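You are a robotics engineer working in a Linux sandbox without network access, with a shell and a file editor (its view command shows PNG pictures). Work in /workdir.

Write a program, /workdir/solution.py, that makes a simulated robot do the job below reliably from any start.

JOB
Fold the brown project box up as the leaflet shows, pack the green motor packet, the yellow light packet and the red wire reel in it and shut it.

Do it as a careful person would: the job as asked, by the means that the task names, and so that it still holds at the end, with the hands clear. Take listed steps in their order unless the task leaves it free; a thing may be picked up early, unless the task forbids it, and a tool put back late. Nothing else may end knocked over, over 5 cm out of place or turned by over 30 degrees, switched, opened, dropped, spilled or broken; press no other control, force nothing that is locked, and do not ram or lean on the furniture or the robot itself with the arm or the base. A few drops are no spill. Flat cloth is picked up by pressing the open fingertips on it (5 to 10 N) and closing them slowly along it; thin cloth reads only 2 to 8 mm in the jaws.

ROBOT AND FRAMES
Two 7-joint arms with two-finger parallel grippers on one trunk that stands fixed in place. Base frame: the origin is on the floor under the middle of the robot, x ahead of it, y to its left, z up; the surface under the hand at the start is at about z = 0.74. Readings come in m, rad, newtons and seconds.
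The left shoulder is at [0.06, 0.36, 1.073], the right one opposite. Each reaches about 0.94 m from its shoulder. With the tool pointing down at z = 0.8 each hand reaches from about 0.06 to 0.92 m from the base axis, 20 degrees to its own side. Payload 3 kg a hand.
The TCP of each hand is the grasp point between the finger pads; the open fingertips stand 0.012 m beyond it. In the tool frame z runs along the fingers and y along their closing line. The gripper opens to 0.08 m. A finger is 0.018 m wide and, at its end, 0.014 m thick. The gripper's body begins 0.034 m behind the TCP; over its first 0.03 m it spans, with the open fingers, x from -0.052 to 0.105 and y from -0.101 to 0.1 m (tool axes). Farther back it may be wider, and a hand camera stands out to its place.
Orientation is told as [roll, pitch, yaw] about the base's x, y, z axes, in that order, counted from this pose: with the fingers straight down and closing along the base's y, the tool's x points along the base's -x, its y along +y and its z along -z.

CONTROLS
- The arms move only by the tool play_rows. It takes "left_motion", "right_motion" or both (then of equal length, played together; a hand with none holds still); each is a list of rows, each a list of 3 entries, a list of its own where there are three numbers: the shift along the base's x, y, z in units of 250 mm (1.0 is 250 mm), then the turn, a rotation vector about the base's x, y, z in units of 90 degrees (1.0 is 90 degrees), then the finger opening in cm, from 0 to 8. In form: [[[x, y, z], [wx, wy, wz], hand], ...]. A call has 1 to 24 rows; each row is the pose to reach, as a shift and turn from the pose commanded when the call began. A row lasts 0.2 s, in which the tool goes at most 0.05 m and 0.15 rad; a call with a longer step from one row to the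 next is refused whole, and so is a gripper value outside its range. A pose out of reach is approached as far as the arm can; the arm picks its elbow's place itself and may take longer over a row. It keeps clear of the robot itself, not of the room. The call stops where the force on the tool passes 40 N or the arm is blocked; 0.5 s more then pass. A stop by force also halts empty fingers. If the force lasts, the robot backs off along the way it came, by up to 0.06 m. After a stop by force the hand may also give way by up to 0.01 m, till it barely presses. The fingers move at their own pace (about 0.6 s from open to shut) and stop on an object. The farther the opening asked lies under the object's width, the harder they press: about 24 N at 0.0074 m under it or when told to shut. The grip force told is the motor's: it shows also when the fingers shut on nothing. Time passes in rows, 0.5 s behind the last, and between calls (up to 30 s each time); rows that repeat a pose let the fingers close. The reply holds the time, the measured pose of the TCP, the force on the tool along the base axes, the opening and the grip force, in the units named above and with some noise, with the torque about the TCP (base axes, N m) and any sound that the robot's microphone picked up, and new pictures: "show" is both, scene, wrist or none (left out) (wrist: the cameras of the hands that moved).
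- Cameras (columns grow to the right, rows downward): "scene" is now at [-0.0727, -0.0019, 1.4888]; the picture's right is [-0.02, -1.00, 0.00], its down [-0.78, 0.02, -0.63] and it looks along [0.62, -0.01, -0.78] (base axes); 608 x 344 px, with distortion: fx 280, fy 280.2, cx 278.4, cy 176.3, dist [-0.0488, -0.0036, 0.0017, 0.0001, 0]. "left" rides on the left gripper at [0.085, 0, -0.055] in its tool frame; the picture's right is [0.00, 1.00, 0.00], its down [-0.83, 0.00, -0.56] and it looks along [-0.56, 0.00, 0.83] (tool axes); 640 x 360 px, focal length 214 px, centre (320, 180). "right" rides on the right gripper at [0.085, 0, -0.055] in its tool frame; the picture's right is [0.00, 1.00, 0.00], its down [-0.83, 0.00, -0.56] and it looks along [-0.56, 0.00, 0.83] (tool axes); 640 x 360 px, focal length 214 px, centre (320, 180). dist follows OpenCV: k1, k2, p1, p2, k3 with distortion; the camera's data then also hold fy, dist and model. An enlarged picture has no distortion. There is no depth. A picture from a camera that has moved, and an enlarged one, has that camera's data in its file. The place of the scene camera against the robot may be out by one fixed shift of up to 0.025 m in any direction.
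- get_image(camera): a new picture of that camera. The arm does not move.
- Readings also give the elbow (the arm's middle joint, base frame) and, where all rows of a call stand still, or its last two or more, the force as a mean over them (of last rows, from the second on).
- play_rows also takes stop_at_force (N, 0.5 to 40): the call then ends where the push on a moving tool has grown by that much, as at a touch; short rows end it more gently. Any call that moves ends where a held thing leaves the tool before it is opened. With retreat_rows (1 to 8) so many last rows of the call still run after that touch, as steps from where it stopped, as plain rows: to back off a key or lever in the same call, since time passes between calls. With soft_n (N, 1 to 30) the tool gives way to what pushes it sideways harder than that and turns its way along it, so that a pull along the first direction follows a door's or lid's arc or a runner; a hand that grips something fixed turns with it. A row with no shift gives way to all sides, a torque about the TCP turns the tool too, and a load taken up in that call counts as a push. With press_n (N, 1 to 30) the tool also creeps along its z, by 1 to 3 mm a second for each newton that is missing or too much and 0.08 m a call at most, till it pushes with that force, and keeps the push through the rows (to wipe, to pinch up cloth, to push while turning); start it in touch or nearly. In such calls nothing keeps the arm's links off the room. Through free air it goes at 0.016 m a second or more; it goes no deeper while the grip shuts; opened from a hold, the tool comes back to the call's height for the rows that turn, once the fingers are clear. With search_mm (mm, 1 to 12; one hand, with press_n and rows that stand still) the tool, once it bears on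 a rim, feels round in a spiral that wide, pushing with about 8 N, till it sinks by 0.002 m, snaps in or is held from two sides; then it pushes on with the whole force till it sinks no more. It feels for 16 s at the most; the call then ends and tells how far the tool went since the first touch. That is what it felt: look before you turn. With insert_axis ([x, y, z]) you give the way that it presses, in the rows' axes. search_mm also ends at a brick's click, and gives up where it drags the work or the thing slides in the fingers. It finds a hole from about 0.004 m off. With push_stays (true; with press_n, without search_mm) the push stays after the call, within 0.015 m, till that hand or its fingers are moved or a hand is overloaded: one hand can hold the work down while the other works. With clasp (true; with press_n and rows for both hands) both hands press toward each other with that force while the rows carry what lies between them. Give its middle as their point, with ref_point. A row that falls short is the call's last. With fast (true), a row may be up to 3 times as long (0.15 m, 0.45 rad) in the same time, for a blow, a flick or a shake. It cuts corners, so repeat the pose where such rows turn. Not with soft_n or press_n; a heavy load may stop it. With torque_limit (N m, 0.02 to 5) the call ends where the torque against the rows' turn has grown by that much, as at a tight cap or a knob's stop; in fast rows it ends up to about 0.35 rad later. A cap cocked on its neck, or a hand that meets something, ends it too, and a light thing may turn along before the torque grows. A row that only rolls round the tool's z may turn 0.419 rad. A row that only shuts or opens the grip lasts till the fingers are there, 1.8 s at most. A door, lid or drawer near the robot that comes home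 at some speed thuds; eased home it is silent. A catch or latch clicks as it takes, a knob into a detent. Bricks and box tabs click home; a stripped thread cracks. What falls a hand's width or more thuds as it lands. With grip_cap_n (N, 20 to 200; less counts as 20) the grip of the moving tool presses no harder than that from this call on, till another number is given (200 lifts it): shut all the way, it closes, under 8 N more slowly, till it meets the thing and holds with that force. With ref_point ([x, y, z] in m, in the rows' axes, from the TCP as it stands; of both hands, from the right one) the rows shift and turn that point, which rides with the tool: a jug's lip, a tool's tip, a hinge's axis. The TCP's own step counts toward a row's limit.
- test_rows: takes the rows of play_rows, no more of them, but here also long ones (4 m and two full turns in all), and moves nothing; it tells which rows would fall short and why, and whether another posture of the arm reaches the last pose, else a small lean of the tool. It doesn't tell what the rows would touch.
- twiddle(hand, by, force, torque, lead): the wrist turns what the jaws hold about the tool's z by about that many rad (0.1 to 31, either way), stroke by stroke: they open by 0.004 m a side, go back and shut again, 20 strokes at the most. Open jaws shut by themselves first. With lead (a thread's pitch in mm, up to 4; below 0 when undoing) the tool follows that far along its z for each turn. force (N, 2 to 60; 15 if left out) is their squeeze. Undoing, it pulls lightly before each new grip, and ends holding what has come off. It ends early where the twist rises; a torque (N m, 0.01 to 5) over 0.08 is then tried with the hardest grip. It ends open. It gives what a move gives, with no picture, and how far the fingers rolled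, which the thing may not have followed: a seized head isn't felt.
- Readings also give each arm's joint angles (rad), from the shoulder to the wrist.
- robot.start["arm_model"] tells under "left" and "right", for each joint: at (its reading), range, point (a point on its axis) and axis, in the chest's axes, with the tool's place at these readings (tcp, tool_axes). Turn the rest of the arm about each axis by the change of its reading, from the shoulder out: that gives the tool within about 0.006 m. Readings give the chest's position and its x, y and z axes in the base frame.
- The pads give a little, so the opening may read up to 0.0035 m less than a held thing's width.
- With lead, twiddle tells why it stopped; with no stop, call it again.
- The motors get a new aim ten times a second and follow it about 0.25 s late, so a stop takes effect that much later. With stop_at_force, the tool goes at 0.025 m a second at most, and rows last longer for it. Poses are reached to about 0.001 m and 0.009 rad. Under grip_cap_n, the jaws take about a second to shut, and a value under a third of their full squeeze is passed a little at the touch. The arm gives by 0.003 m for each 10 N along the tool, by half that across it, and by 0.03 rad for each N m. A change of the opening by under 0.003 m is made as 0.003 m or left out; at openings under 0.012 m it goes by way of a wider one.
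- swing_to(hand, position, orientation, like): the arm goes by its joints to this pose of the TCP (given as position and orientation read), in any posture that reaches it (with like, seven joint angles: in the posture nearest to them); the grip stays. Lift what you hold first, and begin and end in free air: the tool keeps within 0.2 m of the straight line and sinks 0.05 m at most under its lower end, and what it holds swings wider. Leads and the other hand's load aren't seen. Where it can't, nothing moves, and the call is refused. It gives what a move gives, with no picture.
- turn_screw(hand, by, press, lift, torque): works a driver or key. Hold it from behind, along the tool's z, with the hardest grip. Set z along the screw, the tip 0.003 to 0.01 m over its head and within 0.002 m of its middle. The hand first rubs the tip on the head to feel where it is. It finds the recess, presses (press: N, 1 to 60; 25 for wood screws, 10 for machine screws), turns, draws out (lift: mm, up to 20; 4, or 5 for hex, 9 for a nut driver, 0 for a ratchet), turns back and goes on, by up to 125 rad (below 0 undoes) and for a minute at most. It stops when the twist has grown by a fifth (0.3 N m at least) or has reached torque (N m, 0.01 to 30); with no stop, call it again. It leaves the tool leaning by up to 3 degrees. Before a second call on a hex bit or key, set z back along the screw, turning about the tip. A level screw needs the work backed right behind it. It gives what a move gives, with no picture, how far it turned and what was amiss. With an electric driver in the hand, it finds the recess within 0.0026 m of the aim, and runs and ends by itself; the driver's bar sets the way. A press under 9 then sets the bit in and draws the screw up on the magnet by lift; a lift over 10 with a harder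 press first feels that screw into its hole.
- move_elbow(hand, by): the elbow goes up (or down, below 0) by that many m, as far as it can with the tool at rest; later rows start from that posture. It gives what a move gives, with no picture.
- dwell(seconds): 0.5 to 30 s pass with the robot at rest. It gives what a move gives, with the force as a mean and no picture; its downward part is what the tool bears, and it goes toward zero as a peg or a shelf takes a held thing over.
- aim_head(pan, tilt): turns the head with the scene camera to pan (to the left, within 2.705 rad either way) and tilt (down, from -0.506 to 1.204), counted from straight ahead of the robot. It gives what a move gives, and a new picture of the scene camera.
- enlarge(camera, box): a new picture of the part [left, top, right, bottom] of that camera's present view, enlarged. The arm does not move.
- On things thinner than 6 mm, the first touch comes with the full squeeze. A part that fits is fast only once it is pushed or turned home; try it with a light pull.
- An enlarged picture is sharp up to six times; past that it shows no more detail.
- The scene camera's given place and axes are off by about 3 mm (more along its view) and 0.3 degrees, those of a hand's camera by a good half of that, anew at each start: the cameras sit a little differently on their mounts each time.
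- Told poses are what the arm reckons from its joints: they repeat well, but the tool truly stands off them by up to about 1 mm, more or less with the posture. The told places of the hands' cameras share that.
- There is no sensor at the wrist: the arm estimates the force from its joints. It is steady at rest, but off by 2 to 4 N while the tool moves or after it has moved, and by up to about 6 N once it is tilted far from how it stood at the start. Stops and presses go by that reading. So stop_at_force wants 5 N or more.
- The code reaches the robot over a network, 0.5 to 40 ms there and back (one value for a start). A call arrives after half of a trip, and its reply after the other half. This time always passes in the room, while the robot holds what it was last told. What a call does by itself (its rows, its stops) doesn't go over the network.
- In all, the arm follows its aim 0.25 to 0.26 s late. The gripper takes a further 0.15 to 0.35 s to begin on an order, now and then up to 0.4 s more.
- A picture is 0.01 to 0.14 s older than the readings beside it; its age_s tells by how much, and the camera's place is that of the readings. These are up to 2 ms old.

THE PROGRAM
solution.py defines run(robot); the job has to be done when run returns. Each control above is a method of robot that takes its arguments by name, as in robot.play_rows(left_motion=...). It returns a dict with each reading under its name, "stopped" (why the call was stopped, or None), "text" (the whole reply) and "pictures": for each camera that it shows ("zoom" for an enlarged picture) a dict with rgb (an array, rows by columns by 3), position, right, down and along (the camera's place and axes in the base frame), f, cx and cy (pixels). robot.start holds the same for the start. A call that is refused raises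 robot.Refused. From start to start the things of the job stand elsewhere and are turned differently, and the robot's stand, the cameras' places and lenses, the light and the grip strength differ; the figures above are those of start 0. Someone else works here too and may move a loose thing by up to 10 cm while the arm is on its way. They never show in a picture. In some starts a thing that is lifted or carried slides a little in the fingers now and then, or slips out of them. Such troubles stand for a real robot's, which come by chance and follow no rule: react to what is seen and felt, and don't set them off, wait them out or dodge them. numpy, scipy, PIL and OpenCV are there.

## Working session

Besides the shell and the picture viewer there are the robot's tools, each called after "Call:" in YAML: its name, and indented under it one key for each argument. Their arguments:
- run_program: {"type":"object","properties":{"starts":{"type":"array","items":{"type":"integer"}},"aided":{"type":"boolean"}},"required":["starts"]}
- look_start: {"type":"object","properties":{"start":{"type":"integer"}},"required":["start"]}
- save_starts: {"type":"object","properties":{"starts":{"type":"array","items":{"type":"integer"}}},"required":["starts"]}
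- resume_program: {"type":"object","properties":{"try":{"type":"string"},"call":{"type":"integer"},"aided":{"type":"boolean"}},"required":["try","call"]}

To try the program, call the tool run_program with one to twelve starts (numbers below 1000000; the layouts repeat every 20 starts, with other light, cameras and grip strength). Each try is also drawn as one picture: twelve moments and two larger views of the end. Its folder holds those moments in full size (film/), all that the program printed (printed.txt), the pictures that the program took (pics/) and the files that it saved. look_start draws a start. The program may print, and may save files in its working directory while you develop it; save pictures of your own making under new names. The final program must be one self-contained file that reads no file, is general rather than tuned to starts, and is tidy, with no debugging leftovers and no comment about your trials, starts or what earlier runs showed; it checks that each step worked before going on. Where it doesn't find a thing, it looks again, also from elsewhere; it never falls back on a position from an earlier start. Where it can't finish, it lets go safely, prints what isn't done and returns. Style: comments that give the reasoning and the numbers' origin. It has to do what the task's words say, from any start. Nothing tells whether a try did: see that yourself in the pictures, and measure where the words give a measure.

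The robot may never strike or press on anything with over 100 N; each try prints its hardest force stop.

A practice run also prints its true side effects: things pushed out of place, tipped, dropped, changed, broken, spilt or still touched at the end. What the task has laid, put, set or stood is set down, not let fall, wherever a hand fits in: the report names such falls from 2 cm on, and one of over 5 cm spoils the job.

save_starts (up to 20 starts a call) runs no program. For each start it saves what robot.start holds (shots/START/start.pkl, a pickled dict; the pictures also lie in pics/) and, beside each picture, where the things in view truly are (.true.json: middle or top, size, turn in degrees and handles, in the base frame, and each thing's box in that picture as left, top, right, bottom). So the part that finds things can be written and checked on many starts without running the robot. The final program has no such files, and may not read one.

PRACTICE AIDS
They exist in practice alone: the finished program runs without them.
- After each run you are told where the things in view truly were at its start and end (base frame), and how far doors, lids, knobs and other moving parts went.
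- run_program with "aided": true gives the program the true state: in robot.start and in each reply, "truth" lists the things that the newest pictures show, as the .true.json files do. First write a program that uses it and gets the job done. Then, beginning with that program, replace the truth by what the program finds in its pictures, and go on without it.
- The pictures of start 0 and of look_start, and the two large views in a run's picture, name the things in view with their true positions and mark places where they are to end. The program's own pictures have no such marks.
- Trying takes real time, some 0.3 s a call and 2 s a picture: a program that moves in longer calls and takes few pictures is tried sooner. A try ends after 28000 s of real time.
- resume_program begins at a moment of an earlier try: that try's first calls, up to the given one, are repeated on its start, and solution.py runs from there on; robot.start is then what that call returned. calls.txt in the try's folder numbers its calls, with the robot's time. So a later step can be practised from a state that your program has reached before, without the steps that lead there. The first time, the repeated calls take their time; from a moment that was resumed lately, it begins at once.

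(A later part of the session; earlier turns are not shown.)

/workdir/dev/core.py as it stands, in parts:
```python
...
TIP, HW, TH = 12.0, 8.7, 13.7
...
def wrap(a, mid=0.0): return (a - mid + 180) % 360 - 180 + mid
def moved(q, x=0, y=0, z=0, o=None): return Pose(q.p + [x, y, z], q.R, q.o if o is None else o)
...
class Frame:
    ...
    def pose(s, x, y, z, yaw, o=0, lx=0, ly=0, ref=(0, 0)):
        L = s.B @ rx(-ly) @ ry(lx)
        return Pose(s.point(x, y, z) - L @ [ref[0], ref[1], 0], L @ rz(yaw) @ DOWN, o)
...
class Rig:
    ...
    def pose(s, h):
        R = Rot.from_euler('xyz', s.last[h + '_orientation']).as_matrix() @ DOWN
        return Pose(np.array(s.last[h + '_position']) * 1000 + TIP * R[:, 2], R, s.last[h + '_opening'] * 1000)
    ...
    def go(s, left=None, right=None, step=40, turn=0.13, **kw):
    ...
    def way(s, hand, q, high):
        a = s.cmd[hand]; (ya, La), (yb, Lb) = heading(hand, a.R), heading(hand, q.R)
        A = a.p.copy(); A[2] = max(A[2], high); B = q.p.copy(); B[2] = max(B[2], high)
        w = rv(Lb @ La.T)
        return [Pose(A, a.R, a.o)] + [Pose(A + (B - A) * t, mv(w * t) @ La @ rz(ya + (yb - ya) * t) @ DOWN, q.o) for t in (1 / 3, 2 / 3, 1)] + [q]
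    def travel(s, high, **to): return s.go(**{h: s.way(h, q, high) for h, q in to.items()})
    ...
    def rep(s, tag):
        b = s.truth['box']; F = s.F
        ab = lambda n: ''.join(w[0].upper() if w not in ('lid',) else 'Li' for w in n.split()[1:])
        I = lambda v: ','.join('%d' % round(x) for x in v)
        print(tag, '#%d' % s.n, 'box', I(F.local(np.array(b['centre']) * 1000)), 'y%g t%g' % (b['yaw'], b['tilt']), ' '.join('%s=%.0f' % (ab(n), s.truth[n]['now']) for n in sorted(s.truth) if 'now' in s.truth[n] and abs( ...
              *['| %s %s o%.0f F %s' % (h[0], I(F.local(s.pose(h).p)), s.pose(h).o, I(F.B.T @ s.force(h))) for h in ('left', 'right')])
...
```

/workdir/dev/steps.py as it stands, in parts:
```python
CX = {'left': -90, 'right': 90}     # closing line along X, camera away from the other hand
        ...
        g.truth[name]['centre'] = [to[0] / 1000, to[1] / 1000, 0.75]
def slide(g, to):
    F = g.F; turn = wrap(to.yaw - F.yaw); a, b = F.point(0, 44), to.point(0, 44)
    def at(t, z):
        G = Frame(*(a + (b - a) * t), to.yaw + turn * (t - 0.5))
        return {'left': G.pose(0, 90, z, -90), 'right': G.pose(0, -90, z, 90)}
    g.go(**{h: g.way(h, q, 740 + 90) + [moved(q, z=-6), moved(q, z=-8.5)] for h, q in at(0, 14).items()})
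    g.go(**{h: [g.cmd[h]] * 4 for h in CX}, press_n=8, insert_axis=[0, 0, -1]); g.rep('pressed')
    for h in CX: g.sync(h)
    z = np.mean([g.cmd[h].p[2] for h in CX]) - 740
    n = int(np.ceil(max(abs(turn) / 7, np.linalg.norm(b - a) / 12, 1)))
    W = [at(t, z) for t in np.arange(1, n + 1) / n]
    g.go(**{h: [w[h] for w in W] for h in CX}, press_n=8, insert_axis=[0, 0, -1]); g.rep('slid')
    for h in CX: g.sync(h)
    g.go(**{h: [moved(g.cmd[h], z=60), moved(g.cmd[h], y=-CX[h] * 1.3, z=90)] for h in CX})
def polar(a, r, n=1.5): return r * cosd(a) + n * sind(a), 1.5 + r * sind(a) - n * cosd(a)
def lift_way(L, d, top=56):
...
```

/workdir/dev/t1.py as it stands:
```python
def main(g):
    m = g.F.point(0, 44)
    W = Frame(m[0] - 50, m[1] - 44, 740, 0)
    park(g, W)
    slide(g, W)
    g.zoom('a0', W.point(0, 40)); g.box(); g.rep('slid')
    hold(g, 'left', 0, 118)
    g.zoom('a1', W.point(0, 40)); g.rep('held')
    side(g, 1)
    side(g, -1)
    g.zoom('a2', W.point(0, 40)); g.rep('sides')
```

Call:
run_program:
  starts: [0,9]
  aided: true

```text
start 0: the program ran to its end; ended at 37 s after 16 calls; force stops 1, the hardest at 40 N; side effects: hk box is still touched; hk box left back ear is still touched; picture: runs/023_start0/film.png
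truly, at the start (base frame, m): brown project box middle [0.541, 0.001, 0.741], turned -74.0 degrees; green motor packet middle [0.624, 0.235, 0.75], turned -130.0 degrees; brown project box inside top [0.542, 0.002, 0.743], turned -74.0 degrees; yellow light packet middle [0.434, 0.17, 0.749], turned 28.0 degrees; red wire reel middle [0.583, -0.242, 0.75], turned 102.0 degrees; brown project box right back ear middle [0.646, -0.083, 0.741], turned to 0.0 degrees (shut 90.0, open 0.0); brown project box right side middle [0.571, -0.105, 0.741], turned to 0.0 degrees (shut 90.0, open 0.0); deck spacer middle [0.586, 0.52, 0.766], turned 90.0 degrees; brass thumb nut middle [0.526, 0.52, 0.754], turned 90.0 degrees; brown project box right lid wing middle [0.716, -0.052, 0.741], turned to 0.0 degrees (shut 90.0, open 0.0); brown project box left back ear middle [0.585, 0.129, 0.741], turned to 0.0 degrees (shut 90.0, open 0.0); brown project box right front ear middle [0.494, -0.127, 0.741], turned to -0.0 degrees (shut 90.0, open 0.0); rover battery middle [0.466, 0.527, 0.755], turned -90.0 degrees; brown project box left lid wing middle [0.661, 0.14, 0.741], turned to 0.0 degrees (shut 90.0, open 0.0); brown project box left side middle [0.51, 0.108, 0.741], turned to 0.0 degrees (shut 90.0, open 0.0); deck spacer middle [0.586, 0.57, 0.766], turned 90.0 degrees
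truly, at the end (base frame, m): brown project box middle [0.535, -0.014, 0.741], turned -49.0 degrees; green motor packet middle [0.623, 0.273, 0.75], turned -180.0 degrees; brown project box inside top [0.536, -0.013, 0.743], turned -49.0 degrees; yellow light packet middle [0.433, 0.274, 0.749], turned 0.0 degrees; red wire reel middle [0.594, -0.258, 0.75], turned 102.0 degrees; brown project box left back ear middle [0.522, 0.12, 0.741], turned to 0.0 degrees (shut 90.0, open 0.0); brown project box right side middle [0.607, -0.098, 0.742], turned to 0.2 degrees (shut 90.0, open 0.0); brown project box left lid wing middle [0.587, 0.162, 0.742], turned to 0.3 degrees (shut 90.0, open 0.0); brown project box right front ear middle [0.546, -0.15, 0.742], turned to 0.0 degrees (shut 90.0, open 0.0); brown project box back wall middle [0.595, 0.037, 0.741], turned to -0.0 degrees (shut 90.0, open 0.0); brown project box front wall middle [0.476, -0.065, 0.741], turned to 0.0 degrees (shut 90.0, open 0.0); brown project box left side middle [0.463, 0.07, 0.741], turned to 0.1 degrees (shut 90.0, open 0.0); brown project box lid middle [0.65, 0.084, 0.741], turned to 0.0 degrees (shut 90.0, open 0.0); brown project box wall top middle [0.457, -0.082, 0.741], turned to -0.0 degrees (shut 90.0, open 0.0); brown project box right back ear middle [0.666, -0.047, 0.742], turned to 0.3 degrees (shut 90.0, open 0.0); brown project box inner wall middle [0.438, -0.097, 0.741], turned to -0.0 degrees (shut 90.0, open 0.0)
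truly, parts that move: brown project box right back ear turns from 90 (shut) to 0 (open) degrees: 0 at the start, 0 to 0.3 on the way, 0.3 at the end; brown project box right side turns from 90 (shut) to 0 (open) degrees: 0 at the start, 0 to 0.2 on the way, 0.2 at the end; brown project box right lid wing turns from 90 (shut) to 0 (open) degrees: 0 at the start, 0 to 0 on the way, 0 at the end; brown project box left back ear turns from 90 (shut) to 0 (open) degrees: 0 at the start, 0 to 0 on the way, 0 at the end; brown project box right front ear turns from 90 (shut) to 0 (open) degrees: -0 at the start, -0 to -0 on the way, 0 at the end; brown project box left lid wing turns from 90 (shut) to 0 (open) degrees: 0 at the start, 0 to 0.3 on the way, 0.3 at the end; brown project box left side turns from 90 (shut) to 0 (open) degrees: 0 at the start, 0 to 0.1 on the way, 0.1 at the end; brown project box lid turns from 90 (shut) to 0 (open) degrees: -0 at the start, -0 to 0.1 on the way, 0 at the end
pressed #14 box 0,0,1 y-74 t0  | l -54,117,3 o0 F -3,-1,8 | r 55,-29,3 o0 F 0,-2,8
STOP stopped in row 8 (right hand): the force on the tool passed its limit at 40 N (the readings are from after the stop); the commande
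quit #16 box 13,-10,2 y-49 t0  | l -95,36,4 o0 F -1,-1,1 | r 81,-1,3 o0 F 0,-1,0

start 9: the program ran to its end; ended at 29 s after 12 calls; force stops 1, the hardest at 40 N; side effects: hk box lid is still touched; picture: runs/023_start9/film.png
truly, at the start (base frame, m): brown project box middle [0.623, -0.005, 0.741], turned 48.0 degrees; green motor packet middle [0.579, 0.338, 0.75], turned -173.0 degrees; brown project box inside top [0.621, -0.004, 0.743], turned 48.0 degrees; yellow light packet middle [0.697, 0.212, 0.749], turned -85.0 degrees; red wire reel middle [0.441, -0.156, 0.75], turned 62.0 degrees; brown project box left front ear middle [0.609, -0.141, 0.741], turned to -0.0 degrees (shut 90.0, open 0.0); brown project box inner wall middle [0.718, -0.09, 0.741], turned to 0.0 degrees (shut 90.0, open 0.0); brown project box wall top middle [0.7, -0.074, 0.741], turned to -0.0 degrees (shut 90.0, open 0.0); brown project box front wall middle [0.681, -0.057, 0.741], turned to -0.0 degrees (shut 90.0, open 0.0); brown project box left side middle [0.549, -0.088, 0.741], turned to 0.0 degrees (shut 90.0, open 0.0); box leaflet middle [0.914, -0.088, 0.873], turned -87.0 degrees; brown project box right front ear middle [0.756, 0.024, 0.741], turned to -0.0 degrees (shut 90.0, open 0.0); brown project box left back ear middle [0.491, -0.036, 0.741], turned to 0.0 degrees (shut 90.0, open 0.0); brown project box back wall middle [0.564, 0.047, 0.741], turned to -0.0 degrees (shut 90.0, open 0.0); brown project box right side middle [0.696, 0.078, 0.741], turned to 0.0 degrees (shut 90.0, open 0.0); deck spacer middle [0.586, 0.52, 0.766], turned 90.0 degrees
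truly, at the end (base frame, m): brown project box middle [0.592, -0.016, 0.741], turned 29.0 degrees; green motor packet middle [0.579, 0.338, 0.75], turned -173.0 degrees; brown project box inside top [0.592, -0.014, 0.743], turned 29.0 degrees; yellow light packet middle [0.691, 0.265, 0.749], turned 0.0 degrees; red wire reel middle [0.441, -0.236, 0.75], turned 62.0 degrees; brown project box left side middle [0.496, -0.07, 0.741], turned to 0.0 degrees (shut 90.0, open 0.0); brown project box lid middle [0.519, 0.116, 0.741], turned to 0.0 degrees (shut 90.0, open 0.0); brown project box back wall middle [0.554, 0.053, 0.741], turned to -0.0 degrees (shut 90.0, open 0.0); brown project box right lid wing middle [0.605, 0.167, 0.742], turned to 0.5 degrees (shut 90.0, open 0.0); brown project box left front ear middle [0.535, -0.14, 0.742], turned to 0.1 degrees (shut 90.0, open 0.0); brown project box right back ear middle [0.651, 0.106, 0.742], turned to 0.3 degrees (shut 90.0, open 0.0); brown project box left back ear middle [0.458, -0.002, 0.742], turned to 0.4 degrees (shut 90.0, open 0.0); brown project box front wall middle [0.631, -0.084, 0.741], turned to 0.0 degrees (shut 90.0, open 0.0); brown project box lid flap middle [0.485, 0.176, 0.742], turned to 0.3 degrees (shut 90.0, open 0.0); brown project box wall top middle [0.643, -0.106, 0.742], turned to 0.0 degrees (shut 90.0, open 0.0); brown project box right side middle [0.689, 0.038, 0.742], turned to 0.3 degrees (shut 90.0, open 0.0)
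truly, parts that move: brown project box left front ear turns from 90 (shut) to 0 (open) degrees: -0 at the start, -0 to 0.1 on the way, 0.1 at the end; brown project box inner wall turns from 90 (shut) to 0 (open) degrees: 0 at the start, 0 to 0 on the way, -0 at the end; brown project box wall top turns from 90 (shut) to 0 (open) degrees: -0 at the start, -0 to -0 on the way, 0 at the end; brown project box front wall turns from 90 (shut) to 0 (open) degrees: -0 at the start, -0 to -0 on the way, 0 at the end; brown project box left side turns from 90 (shut) to 0 (open) degrees: 0 at the start, 0 to 0 on the way, 0 at the end; brown project box right front ear turns from 90 (shut) to 0 (open) degrees: -0 at the start, -0 to -0 on the way, -0 at the end; brown project box left back ear turns from 90 (shut) to 0 (open) degrees: 0 at the start, 0 to 0.4 on the way, 0.4 at the end; brown project box back wall turns from 90 (shut) to 0 (open) degrees: -0 at the start, -0 to -0 on the way, -0 at the end
pressed #10 box 0,0,1 y48 t0  | l 36,126,3 o0 F 2,2,8 | r -37,-38,3 o0 F -1,1,7
STOP stopped in row 7 (right hand): the force on the tool passed its limit at 40 N (the readings are from after the stop); the commande
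quit #12 box -29,16,1 y29 t0  | l 53,115,3 o0 F 0,0,1 | r -107,33,3 o10 F 2,2,3
```

```bash
cd /workdir/runs; for d in 023_* 024_*; do echo $d $(stat -c '%y' $d/solution.py $d/printed.txt | cut -c12-19) $(tail -1 $d/calls.txt); done
```

```text
023_start0 14:31:48 14:32:55 16 36.6 s enlarge
023_start9 14:31:49 14:32:43 12 29.1 s enlarge
024_*stat: cannot statx '024_*/solution.py': No such file or directory
stat: cannot statx '024_*/printed.txt': No such file or directory
tail: cannot open '024_*/calls.txt' for reading: No such file or directory
```

```bash
cd /workdir
python3 - <<'EOF'
s=open('dev/steps.py').read()
a=s.index("def slide"); b=s.index("def polar")
s=s[:a]+'''def slide(g, to):
    F = g.F; turn = wrap(to.yaw - F.yaw); k = np.sign(turn)
    def at(t, x, z):
        G = Frame(*(F.c + (to.c - F.c) * (1 - (1 - t) ** 2)), F.yaw + turn * t)
        return {h: G.pose(s * (x + TH), 20, z, 90 * k) for h, s in (('left', -k), ('right', k))}
    g.go(**{h: g.way(h, q, 740 + 90) + [moved(q, z=-5)] for h, q in at(0, 143, 8).items()})
    g.go(**{h: [at(0, x, z)[h] for x, z in ((139, 1), (135, 0.3), (132, 0.3), (130, 0.3), (128, 0.3))] for h in CX}); g.rep('squeezed')
    n = int(np.ceil(max(abs(turn) / 7, np.linalg.norm(to.c - F.c) / 12, 2)))
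    W = [at(0, 128, 2), at(0, 128, 4)] + [at(t, 128, 4) for t in np.arange(1, n + 1) / n] + [at(1, 128, 4), at(1, 128, 2), at(1, 128, 1)]
    g.go(**{h: [w[h] for w in W] for h in CX}); g.rep('turned')
    g.go(**{h: [at(1, 132, 1)[h], at(1, 138, 2)[h], at(1, 138, 70)[h], moved(at(1, 138, 90)[h], y=-CX[h] * 1.5)] for h in CX})
    g.travel(830, left=to.pose(0, 200, 90, -90, 80), right=to.pose(0, -160, 90, 90, 0))
'''+s[b:]
open('dev/steps.py','w').write(s)
EOF
sed -i 's/m\[0\] - 50/m[0] - 60/' dev/t1.py; dev/mk t1
```

```text
  !! call 5 gap 0 at row 9, body low 49
  !! call 6 gap 0 at row 0, body low 46
squeezed 6;   !! call 7 gap 0 at row 0, body low 47
turned 7;   !! call 8 gap 0 at row 0, body low 47
slid 10; held 14; edge 16; lifted 17; over 18; back 19; edge 21; lifted 22; over 23; back 24; sides 25; 
time 54
```

Call:
run_program:
  starts: [0,9]
  aided: true

```text
start 0: the program ran to its end; ended at 73 s after 34 calls; force stops 0; side effects: hk box lid is still touched; picture: runs/024_start0/film.png
truly, at the start (base frame, m): brown project box middle [0.541, 0.001, 0.741], turned -74.0 degrees; green motor packet middle [0.624, 0.235, 0.75], turned -130.0 degrees; brown project box inside top [0.542, 0.002, 0.743], turned -74.0 degrees; yellow light packet middle [0.434, 0.17, 0.749], turned 28.0 degrees; red wire reel middle [0.583, -0.242, 0.75], turned 102.0 degrees; brown project box right back ear middle [0.646, -0.083, 0.741], turned to 0.0 degrees (shut 90.0, open 0.0); brown project box right side middle [0.571, -0.105, 0.741], turned to 0.0 degrees (shut 90.0, open 0.0); deck spacer middle [0.586, 0.52, 0.766], turned 90.0 degrees; brass thumb nut middle [0.526, 0.52, 0.754], turned 90.0 degrees; brown project box right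 lid wing middle [0.716, -0.052, 0.741], turned to 0.0 degrees (shut 90.0, open 0.0); brown project box left back ear middle [0.585, 0.129, 0.741], turned to 0.0 degrees (shut 90.0, open 0.0); brown project box right front ear middle [0.494, -0.127, 0.741], turned to -0.0 degrees (shut 90.0, open 0.0); rover battery middle [0.466, 0.527, 0.755], turned -90.0 degrees; brown project box left lid wing middle [0.661, 0.14, 0.741], turned to 0.0 degrees (shut 90.0, open 0.0); brown project box left side middle [0.51, 0.108, 0.741], turned to 0.0 degrees (shut 90.0, open 0.0); deck spacer middle [0.586, 0.57, 0.766], turned 90.0 degrees
truly, at the end (base frame, m): brown project box middle [0.523, -0.034, 0.742], turned -1.0 degrees; green motor packet middle [0.687, 0.242, 0.75], turned -179.0 degrees; brown project box inside top [0.523, -0.032, 0.743], turned -1.0 degrees; yellow light packet middle [0.433, 0.273, 0.749], turned 0.0 degrees; brown project box lid middle [0.524, 0.118, 0.741], turned to 0.1 degrees (shut 90.0, open 0.0); brown project box back wall middle [0.524, 0.045, 0.741], turned to -0.1 degrees (shut 90.0, open 0.0); brown project box lid flap middle [0.525, 0.186, 0.741], turned to 0.0 degrees (shut 90.0, open 0.0); brown project box right lid wing middle [0.624, 0.119, 0.742], turned to 0.3 degrees (shut 90.0, open 0.0); brown project box left lid wing middle [0.424, 0.121, 0.742], turned to 0.3 degrees (shut 90.0, open 0.0); brown project box right back ear middle [0.633, 0.043, 0.749], turned to 0.3 degrees (shut 90.0, open 0.0); brown project box left back ear middle [0.413, 0.045, 0.742], turned to 1.1 degrees (shut 90.0, open 0.0); brown project box left side middle [0.412, -0.032, 0.742], turned to 0.0 degrees (shut 90.0, open 0.0); brown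 project box left front ear middle [0.412, -0.113, 0.742], turned to 0.0 degrees (shut 90.0, open 0.0); brown project box right side middle [0.632, -0.035, 0.749], turned to 20.2 degrees (shut 90.0, open 0.0); brown project box front wall middle [0.522, -0.112, 0.742], turned to -0.0 degrees (shut 90.0, open 0.0); brown project box wall top middle [0.522, -0.137, 0.742], turned to 0.0 degrees (shut 90.0, open 0.0)
truly, parts that move: brown project box right back ear turns from 90 (shut) to 0 (open) degrees: 0 at the start, 0 to 0.3 on the way, 0.3 at the end; brown project box right side turns from 90 (shut) to 0 (open) degrees: 0 at the start, 0 to 50.3 on the way, 20.2 at the end; brown project box right lid wing turns from 90 (shut) to 0 (open) degrees: 0 at the start, 0 to 0.3 on the way, 0.3 at the end; brown project box left back ear turns from 90 (shut) to 0 (open) degrees: 0 at the start, 0 to 1.1 on the way, 1.1 at the end; brown project box right front ear turns from 90 (shut) to 0 (open) degrees: -0 at the start, -0 to -0 on the way, -0 at the end; brown project box left lid wing turns from 90 (shut) to 0 (open) degrees: 0 at the start, 0 to 0.3 on the way, 0.3 at the end; brown project box left side turns from 90 (shut) to 0 (open) degrees: 0 at the start, -0.2 to 0 on the way, 0 at the end; brown project box lid turns from 90 (shut) to 0 (open) degrees: -0 at the start, -0 to 0.5 on the way, 0.1 at the end
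squeezed #14 box 1,0,2 y-74 t0  | l -143,21,0 o0 F -9,-2,2 | r 145,19,0 o0 F 7,0,0
turned #15 box 27,-26,3 y0 t1  | l -33,-160,1 o0 F -3,-7,2 | r 47,119,3 o0 F 2,8,-1
slid #19 box 0,0,2 y0 t0  | l -1,201,90 o80 F -1,1,-1 | r -1,-159,90 o0 F 0,0,0
held #23 box 0,0,2 y0 t0  | l 0,117,3 o80 F -8,6,20 | r -1,-159,90 o0 F 0,1,0
edge #25 box -1,-1,2 y-1 t0 RS=2 | l 0,116,3 o80 F -9,5,22 | r 143,21,5 o0 F 12,-2,1
lifted #26 box -2,-2,2 y-1 t0 RS=50 | l 0,116,3 o80 F -8,2,21 | r 127,22,37 o0 F 4,-2,1
over #27 box -1,-2,2 y-1 t0 RS=20 | l 0,116,3 o80 F -8,2,22 | r 78,23,25 o0 F 0,-1,0
back #28 box -1,-2,2 y-1 t0 RS=20 | l 0,116,3 o80 F -8,3,21 | r 138,-7,67 o0 F 0,1,0
edge #30 box -1,-2,2 y-1 t0 RS=20 | l 0,116,3 o80 F -8,2,21 | r -151,8,55 o0 F 0,1,0
lifted #31 box -1,-2,2 y-1 t0 RS=20 | l 0,116,3 o80 F -8,2,21 | r -151,8,55 o0 F 0,1,0
over #32 box -1,-2,2 y-1 t0 RS=20 | l 0,116,3 o80 F -8,2,21 | r -151,8,55 o0 F 0,1,0
back #33 box -1,-2,2 y-1 t0 RS=20 | l 0,116,3 o80 F -7,2,20 | r -210,-22,98 o0 F -2,0,0
sides #34 box -1,-2,2 y-1 t0 RS=20 | l 0,116,3 o80 F -7,2,20 | r -210,-22,98 o0 F -2,0,0

start 9: the program ran to its end; ended at 70 s after 30 calls; force stops 0; side effects: hk box lid is still touched; picture: runs/024_start9/film.png
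truly, at the start (base frame, m): brown project box middle [0.623, -0.005, 0.741], turned 48.0 degrees; green motor packet middle [0.579, 0.338, 0.75], turned -173.0 degrees; brown project box inside top [0.621, -0.004, 0.743], turned 48.0 degrees; yellow light packet middle [0.697, 0.212, 0.749], turned -85.0 degrees; red wire reel middle [0.441, -0.156, 0.75], turned 62.0 degrees; brown project box left front ear middle [0.609, -0.141, 0.741], turned to -0.0 degrees (shut 90.0, open 0.0); brown project box inner wall middle [0.718, -0.09, 0.741], turned to 0.0 degrees (shut 90.0, open 0.0); brown project box wall top middle [0.7, -0.074, 0.741], turned to -0.0 degrees (shut 90.0, open 0.0); brown project box front wall middle [0.681, -0.057, 0.741], turned to -0.0 degrees (shut 90.0, open 0.0); brown project box left side middle [0.549, -0.088, 0.741], turned to 0.0 degrees (shut 90.0, open 0.0); box leaflet middle [0.914, -0.088, 0.873], turned -87.0 degrees; brown project box right front ear middle [0.756, 0.024, 0.741], turned to -0.0 degrees (shut 90.0, open 0.0); brown project box left back ear middle [0.491, -0.036, 0.741], turned to 0.0 degrees (shut 90.0, open 0.0); brown project box back wall middle [0.564, 0.047, 0.741], turned to -0.0 degrees (shut 90.0, open 0.0); brown project box right side middle [0.696, 0.078, 0.741], turned to 0.0 degrees (shut 90.0, open 0.0); deck spacer middle [0.586, 0.52, 0.766], turned 90.0 degrees
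truly, at the end (base frame, m): brown project box middle [0.536, -0.02, 0.742], turned 1.0 degrees; green motor packet middle [0.579, 0.338, 0.75], turned -173.0 degrees; brown project box inside top [0.536, -0.018, 0.743], turned 1.0 degrees; yellow light packet middle [0.681, 0.265, 0.749], turned 0.0 degrees; red wire reel middle [0.441, -0.236, 0.75], turned 62.0 degrees; brown project box lid middle [0.533, 0.131, 0.741], turned to 0.1 degrees (shut 90.0, open 0.0); brown project box back wall middle [0.535, 0.058, 0.741], turned to -0.1 degrees (shut 90.0, open 0.0); brown project box left side middle [0.427, -0.022, 0.749], turned to 20.0 degrees (shut 90.0, open 0.0); brown project box lid flap middle [0.532, 0.2, 0.741], turned to 0.0 degrees (shut 90.0, open 0.0); brown project box right lid wing middle [0.633, 0.135, 0.742], turned to 0.3 degrees (shut 90.0, open 0.0); brown project box left front ear middle [0.428, -0.102, 0.749], turned to 0.0 degrees (shut 90.0, open 0.0); brown project box left lid wing middle [0.433, 0.132, 0.742], turned to 0.3 degrees (shut 90.0, open 0.0); brown project box right back ear middle [0.644, 0.059, 0.749], turned to 0.3 degrees (shut 90.0, open 0.0); brown project box left back ear middle [0.426, 0.056, 0.749], turned to 0.9 degrees (shut 90.0, open 0.0); brown project box right side middle [0.645, -0.018, 0.749], turned to 20.3 degrees (shut 90.0, open 0.0); brown project box front wall middle [0.537, -0.098, 0.742], turned to -0.0 degrees (shut 90.0, open 0.0)
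truly, parts that move: brown project box left front ear turns from 90 (shut) to 0 (open) degrees: -0 at the start, -0 to -0 on the way, 0 at the end; brown project box inner wall turns from 90 (shut) to 0 (open) degrees: 0 at the start, 0 to 0 on the way, 0 at the end; brown project box wall top turns from 90 (shut) to 0 (open) degrees: -0 at the start, -0 to -0 on the way, 0 at the end; brown project box front wall turns from 90 (shut) to 0 (open) degrees: -0 at the start, -0.1 to -0 on the way, -0 at the end; brown project box left side turns from 90 (shut) to 0 (open) degrees: 0 at the start, -0.1 to 45.6 on the way, 20 at the end; brown project box right front ear turns from 90 (shut) to 0 (open) degrees: -0 at the start, -0 to -0 on the way, 0 at the end; brown project box left back ear turns from 90 (shut) to 0 (open) degrees: 0 at the start, 0 to 0.9 on the way, 0.9 at the end; brown project box back wall turns from 90 (shut) to 0 (open) degrees: -0 at the start, -0.2 to 1.4 on the way, -0.1 at the end
squeezed #10 box 1,1,2 y48 t0  | l 146,20,1 o0 F 7,-1,1 | r -144,20,1 o0 F -6,1,3
turned #11 box -71,60,3 y0 t1  | l 40,-35,2 o0 F 5,-4,3 | r -154,180,1 o0 F -5,6,3
slid #15 box 0,0,2 y0 t0  | l 0,201,90 o80 F 0,0,0 | r -1,-160,90 o0 F -1,1,2
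held #19 box 0,0,2 y0 t0  | l 0,118,3 o80 F -5,4,23 | r -1,-160,90 o0 F 0,1,2
edge #21 box -1,-1,2 y0 t0 RS=2 | l 1,117,3 o80 F -5,3,23 | r 143,21,4 o0 F 12,-1,-1
lifted #22 box -1,-1,2 y0 t1 RS=50 | l 1,117,3 o80 F -4,2,22 | r 127,22,38 o0 F 4,0,2
over #23 box -1,-1,2 y0 t0 RS=20 | l 1,117,3 o80 F -4,2,22 | r 78,23,25 o0 F 1,3,2
back #24 box -1,-1,2 y0 t0 RS=20 | l 1,117,3 o80 F -4,3,22 | r 137,-7,68 o0 F 2,0,-1
edge #26 box 2,0,2 y0 t0 RS=20 | l 3,117,3 o80 F 2,0,22 | r -142,22,3 o0 F -10,-3,4
lifted #27 box 5,0,3 y1 t1 LS=46 RS=20 | l 5,117,3 o80 F 6,2,21 | r -127,23,36 o0 F -3,0,0
over #28 box 5,0,2 y1 t0 LS=20 | l 4,117,3 o80 F 5,2,22 | r -79,23,25 o0 F 0,1,1
back #29 box 5,0,2 y1 t0 LS=20 RS=20 | l 4,117,3 o80 F 6,2,21 | r -138,-7,67 o0 F 2,1,1
sides #30 box 5,0,2 y1 t0 LS=20 RS=20 | l 4,117,3 o80 F 6,2,21 | r -138,-7,67 o0 F 2,1,1
```

```bash
cd /workdir; d=runs/024_start0; ls $d/film; python3 - <<'EOF'
from PIL import Image
import glob
fs=sorted(glob.glob('/workdir/runs/024_start0/film/*'))[-4:-1]+['/workdir/runs/024_start0/a1.png']
o=Image.new('RGB',(1280,760))
for i,f in enumerate(fs): o.paste(Image.open(f).convert('RGB'),((i%2)*640,(i//2)*380))
o.save('/workdir/pics/m.png')
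EOF
python3 - <<'EOF'
import pickle
s=pickle.load(open('/workdir/shots/0/start.pkl','rb'))
print(s['arm_model']['right']); print([k for k in s])
EOF
```

```text
00_0s.png
01_8s.png
02_13s.png
03_19s.png
04_25s.png
05_30s.png
06_43s.png
07_48s.png
08_56s.png
09_64s.png
10_69s.png
11_73s.png
{'at': [0.16546, 0.23387, 0.08273, 1.91916, -0.02286, 0.98943, 0.25796], 'range': [[-2.86234, 2.86234], [-1.72788, 1.72788], [-2.86234, 2.86234], [0.10472, 3.03687], [-2.86234, 2.86234], [-0.57596, 3.12414], [-3.64774, 2.07694]], 'point': [[0.06, -0.36, 0.0], [0.06, -0.36, 0.0], [0.1322, -0.3479, 0.3074], [0.21, -0.328, 0.2883], [0.5645, -0.2362, 0.1464], [0.5645, -0.2362, 0.1464], [0.6496, -0.2137, 0.0394]], 'axis': [[0.0, 0.0, 1.0], [-0.1648, 0.9863, 0.0], [0.2286, 0.0382, 0.9728], [-0.2435, 0.9697, 0.0192], [0.8079, 0.2137, -0.5492], [-0.2557, 0.9667, 0.0], [0.0, 0.0001, -1.0]], 'slides': [False, False, False, False, False, False, False], 'tcp': [0.6496, -0.2137, -0.0606], 'tool_axes': [[-1.0, -0.0006, 0.0], [-0.0006, 1.0, 0.0001], [0.0, 0.0001, -1.0]]}
['stopped', 'text', 'time_s', 'left_position', 'left_orientation', 'left_contact_force', 'left_ft_torque', 'left_opening', 'left_grip_force', 'left_joint angles', 'left_elbow', 'right_position', 'right_orientation', 'right_contact_force', 'right_ft_torque', 'right_opening', 'right_grip_force', 'right_joint angles', 'right_elbow', 'chest position', 'chest axes', 'head pan, tilt', 'pictures', 'arm_model']
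```

View /workdir/pics/m.png

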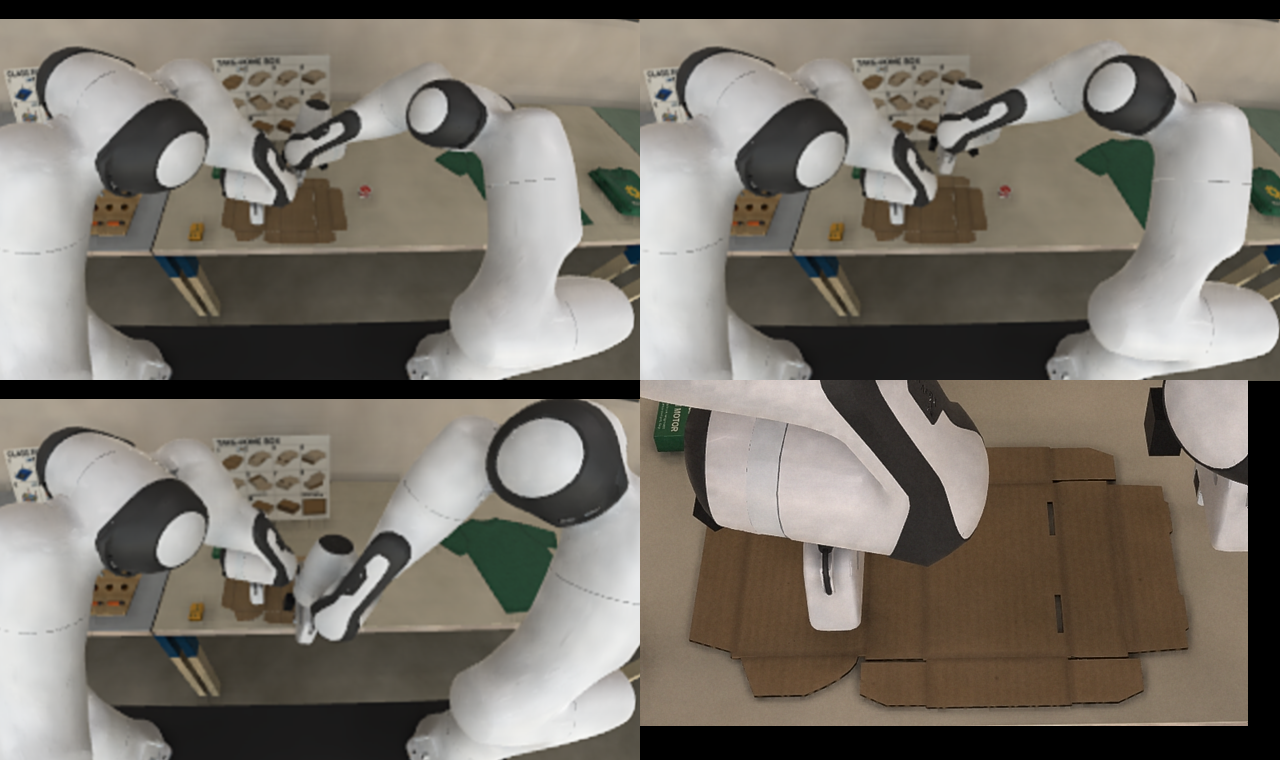

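```bash
cd /workdir; python3 - <<'EOF'
import pickle, numpy as np
for k in (0,1,2,5,9,14):
    s=pickle.load(open(f'/workdir/shots/{k}/start.pkl','rb'))
    print(k, s['chest position'], np.round(s['chest axes'],4).tolist(), s['left_joint angles'], s['right_joint angles'], s['left_position'], s['head pan, tilt'])
print(s['arm_model']['left'])
EOF
grep -n "short\|near\|blocked" runs/024_start0/calls.txt | head; ls runs/024_start0; ls start0
```

```text
0 [-0.0001, 0.0001, 1.0728] [[1.0, 0.0004, 0.0], [-0.0004, 1.0, 0.0], [0.0, 0.0, 1.0]] [0.037, -0.086, 0.04, 2.377, 0.003, 0.85, 0.073] [0.166, 0.234, 0.082, 1.92, -0.023, 0.99, 0.258] [0.5447, 0.3234, 0.9964] [-0.021, 0.895]
1 [0.0, 0.0001, 1.073] [[1.0, 0.0004, 0.0], [-0.0004, 1.0, 0.0], [0.0, 0.0, 1.0]] [0.014, -0.136, 0.058, 2.321, 0.009, 0.955, 0.065] [0.293, 0.014, 0.077, 2.197, -0.002, 0.93, 0.37] [0.547, 0.3244, 1.0363] [0.0, 0.853]
2 [0.0, -0.0001, 1.0729] [[1.0, 0.0004, 0.0], [-0.0004, 1.0, 0.0], [0.0, 0.0, 1.0]] [0.316, 0.068, 0.087, 2.073, -0.007, 1.002, 0.407] [0.098, 0.049, -0.035, 2.215, 0.002, 0.876, 0.061] [0.5749, 0.1411, 1.0376] [-0.068, 0.96]
5 [-0.0002, -0.0, 1.073] [[1.0, 0.0, 0.0], [0.0, 1.0, 0.0], [0.0, 0.0, 1.0]] [0.016, 0.079, 0.002, 2.201, 0.0, 0.862, 0.017] [0.241, 0.269, 0.096, 1.934, -0.031, 0.941, 0.353] [0.6004, 0.3508, 0.9878] [0.255, 0.99]
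9 [-0.0, -0.0001, 1.0731] [[1.0, 0.0004, 0.0], [-0.0004, 1.0, 0.0], [0.0, 0.0, 1.0]] [0.037, -0.021, 0.009, 2.154, 0.0, 1.009, 0.047] [0.279, 0.401, 0.075, 1.763, -0.037, 0.979, 0.368] [0.5921, 0.3353, 1.0486] [0.188, 0.887]
14 [-0.0, -0.0001, 1.0729] [[1.0, 0.0004, 0.0], [-0.0004, 1.0, 0.0], [0.0, 0.0, 1.0]] [0.356, -0.04, 0.091, 2.272, 0.003, 0.909, 0.443] [-0.079, -0.056, 0.014, 2.327, 0.002, 0.871, -0.066] [0.5211, 0.1389, 1.0145] [-0.154, 0.826]
{'at': [0.35587, -0.03979, 0.09128, 2.27155, 0.00419, 0.90949, 0.44401], 'range': [[-2.86234, 2.86234], [-1.72788, 1.72788], [-2.86234, 2.86234], [0.10472, 3.03687], [-2.86234, 2.86234], [-0.57596, 3.12414], [-3.64774, 2.07694]], 'point': [[0.06, 0.36, 0.0], [0.06, 0.36, 0.0], [0.0482, 0.3644, 0.3157], [0.1225, 0.3287, 0.319], [0.4418, 0.1764, 0.1483], [0.4418, 0.1764, 0.1483], [0.5213, 0.1385, 0.0414]], 'axis': [[0.0, 0.0, -1.0], [0.3484, 0.9373, 0.0], [0.0373, -0.0139, -0.9992], [0.4323, 0.9017, 0.0036], [-0.7127, 0.3392, 0.614], [0.43, 0.9028, 0.0003], [-0.0002, -0.0003, 1.0]], 'slides': [False, False, False, False, False, False, False], 'tcp': [0.5213, 0.1386, -0.0586], 'tool_axes': [[-1.0, 0.0004, -0.0002], [0.0004, 1.0, 0.0003], [0.0002, 0.0003, -1.0]]}
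a0.png
a1.png
a2.png
calls.txt
film
film.png
pics
printed.txt
solution.py
pics
```

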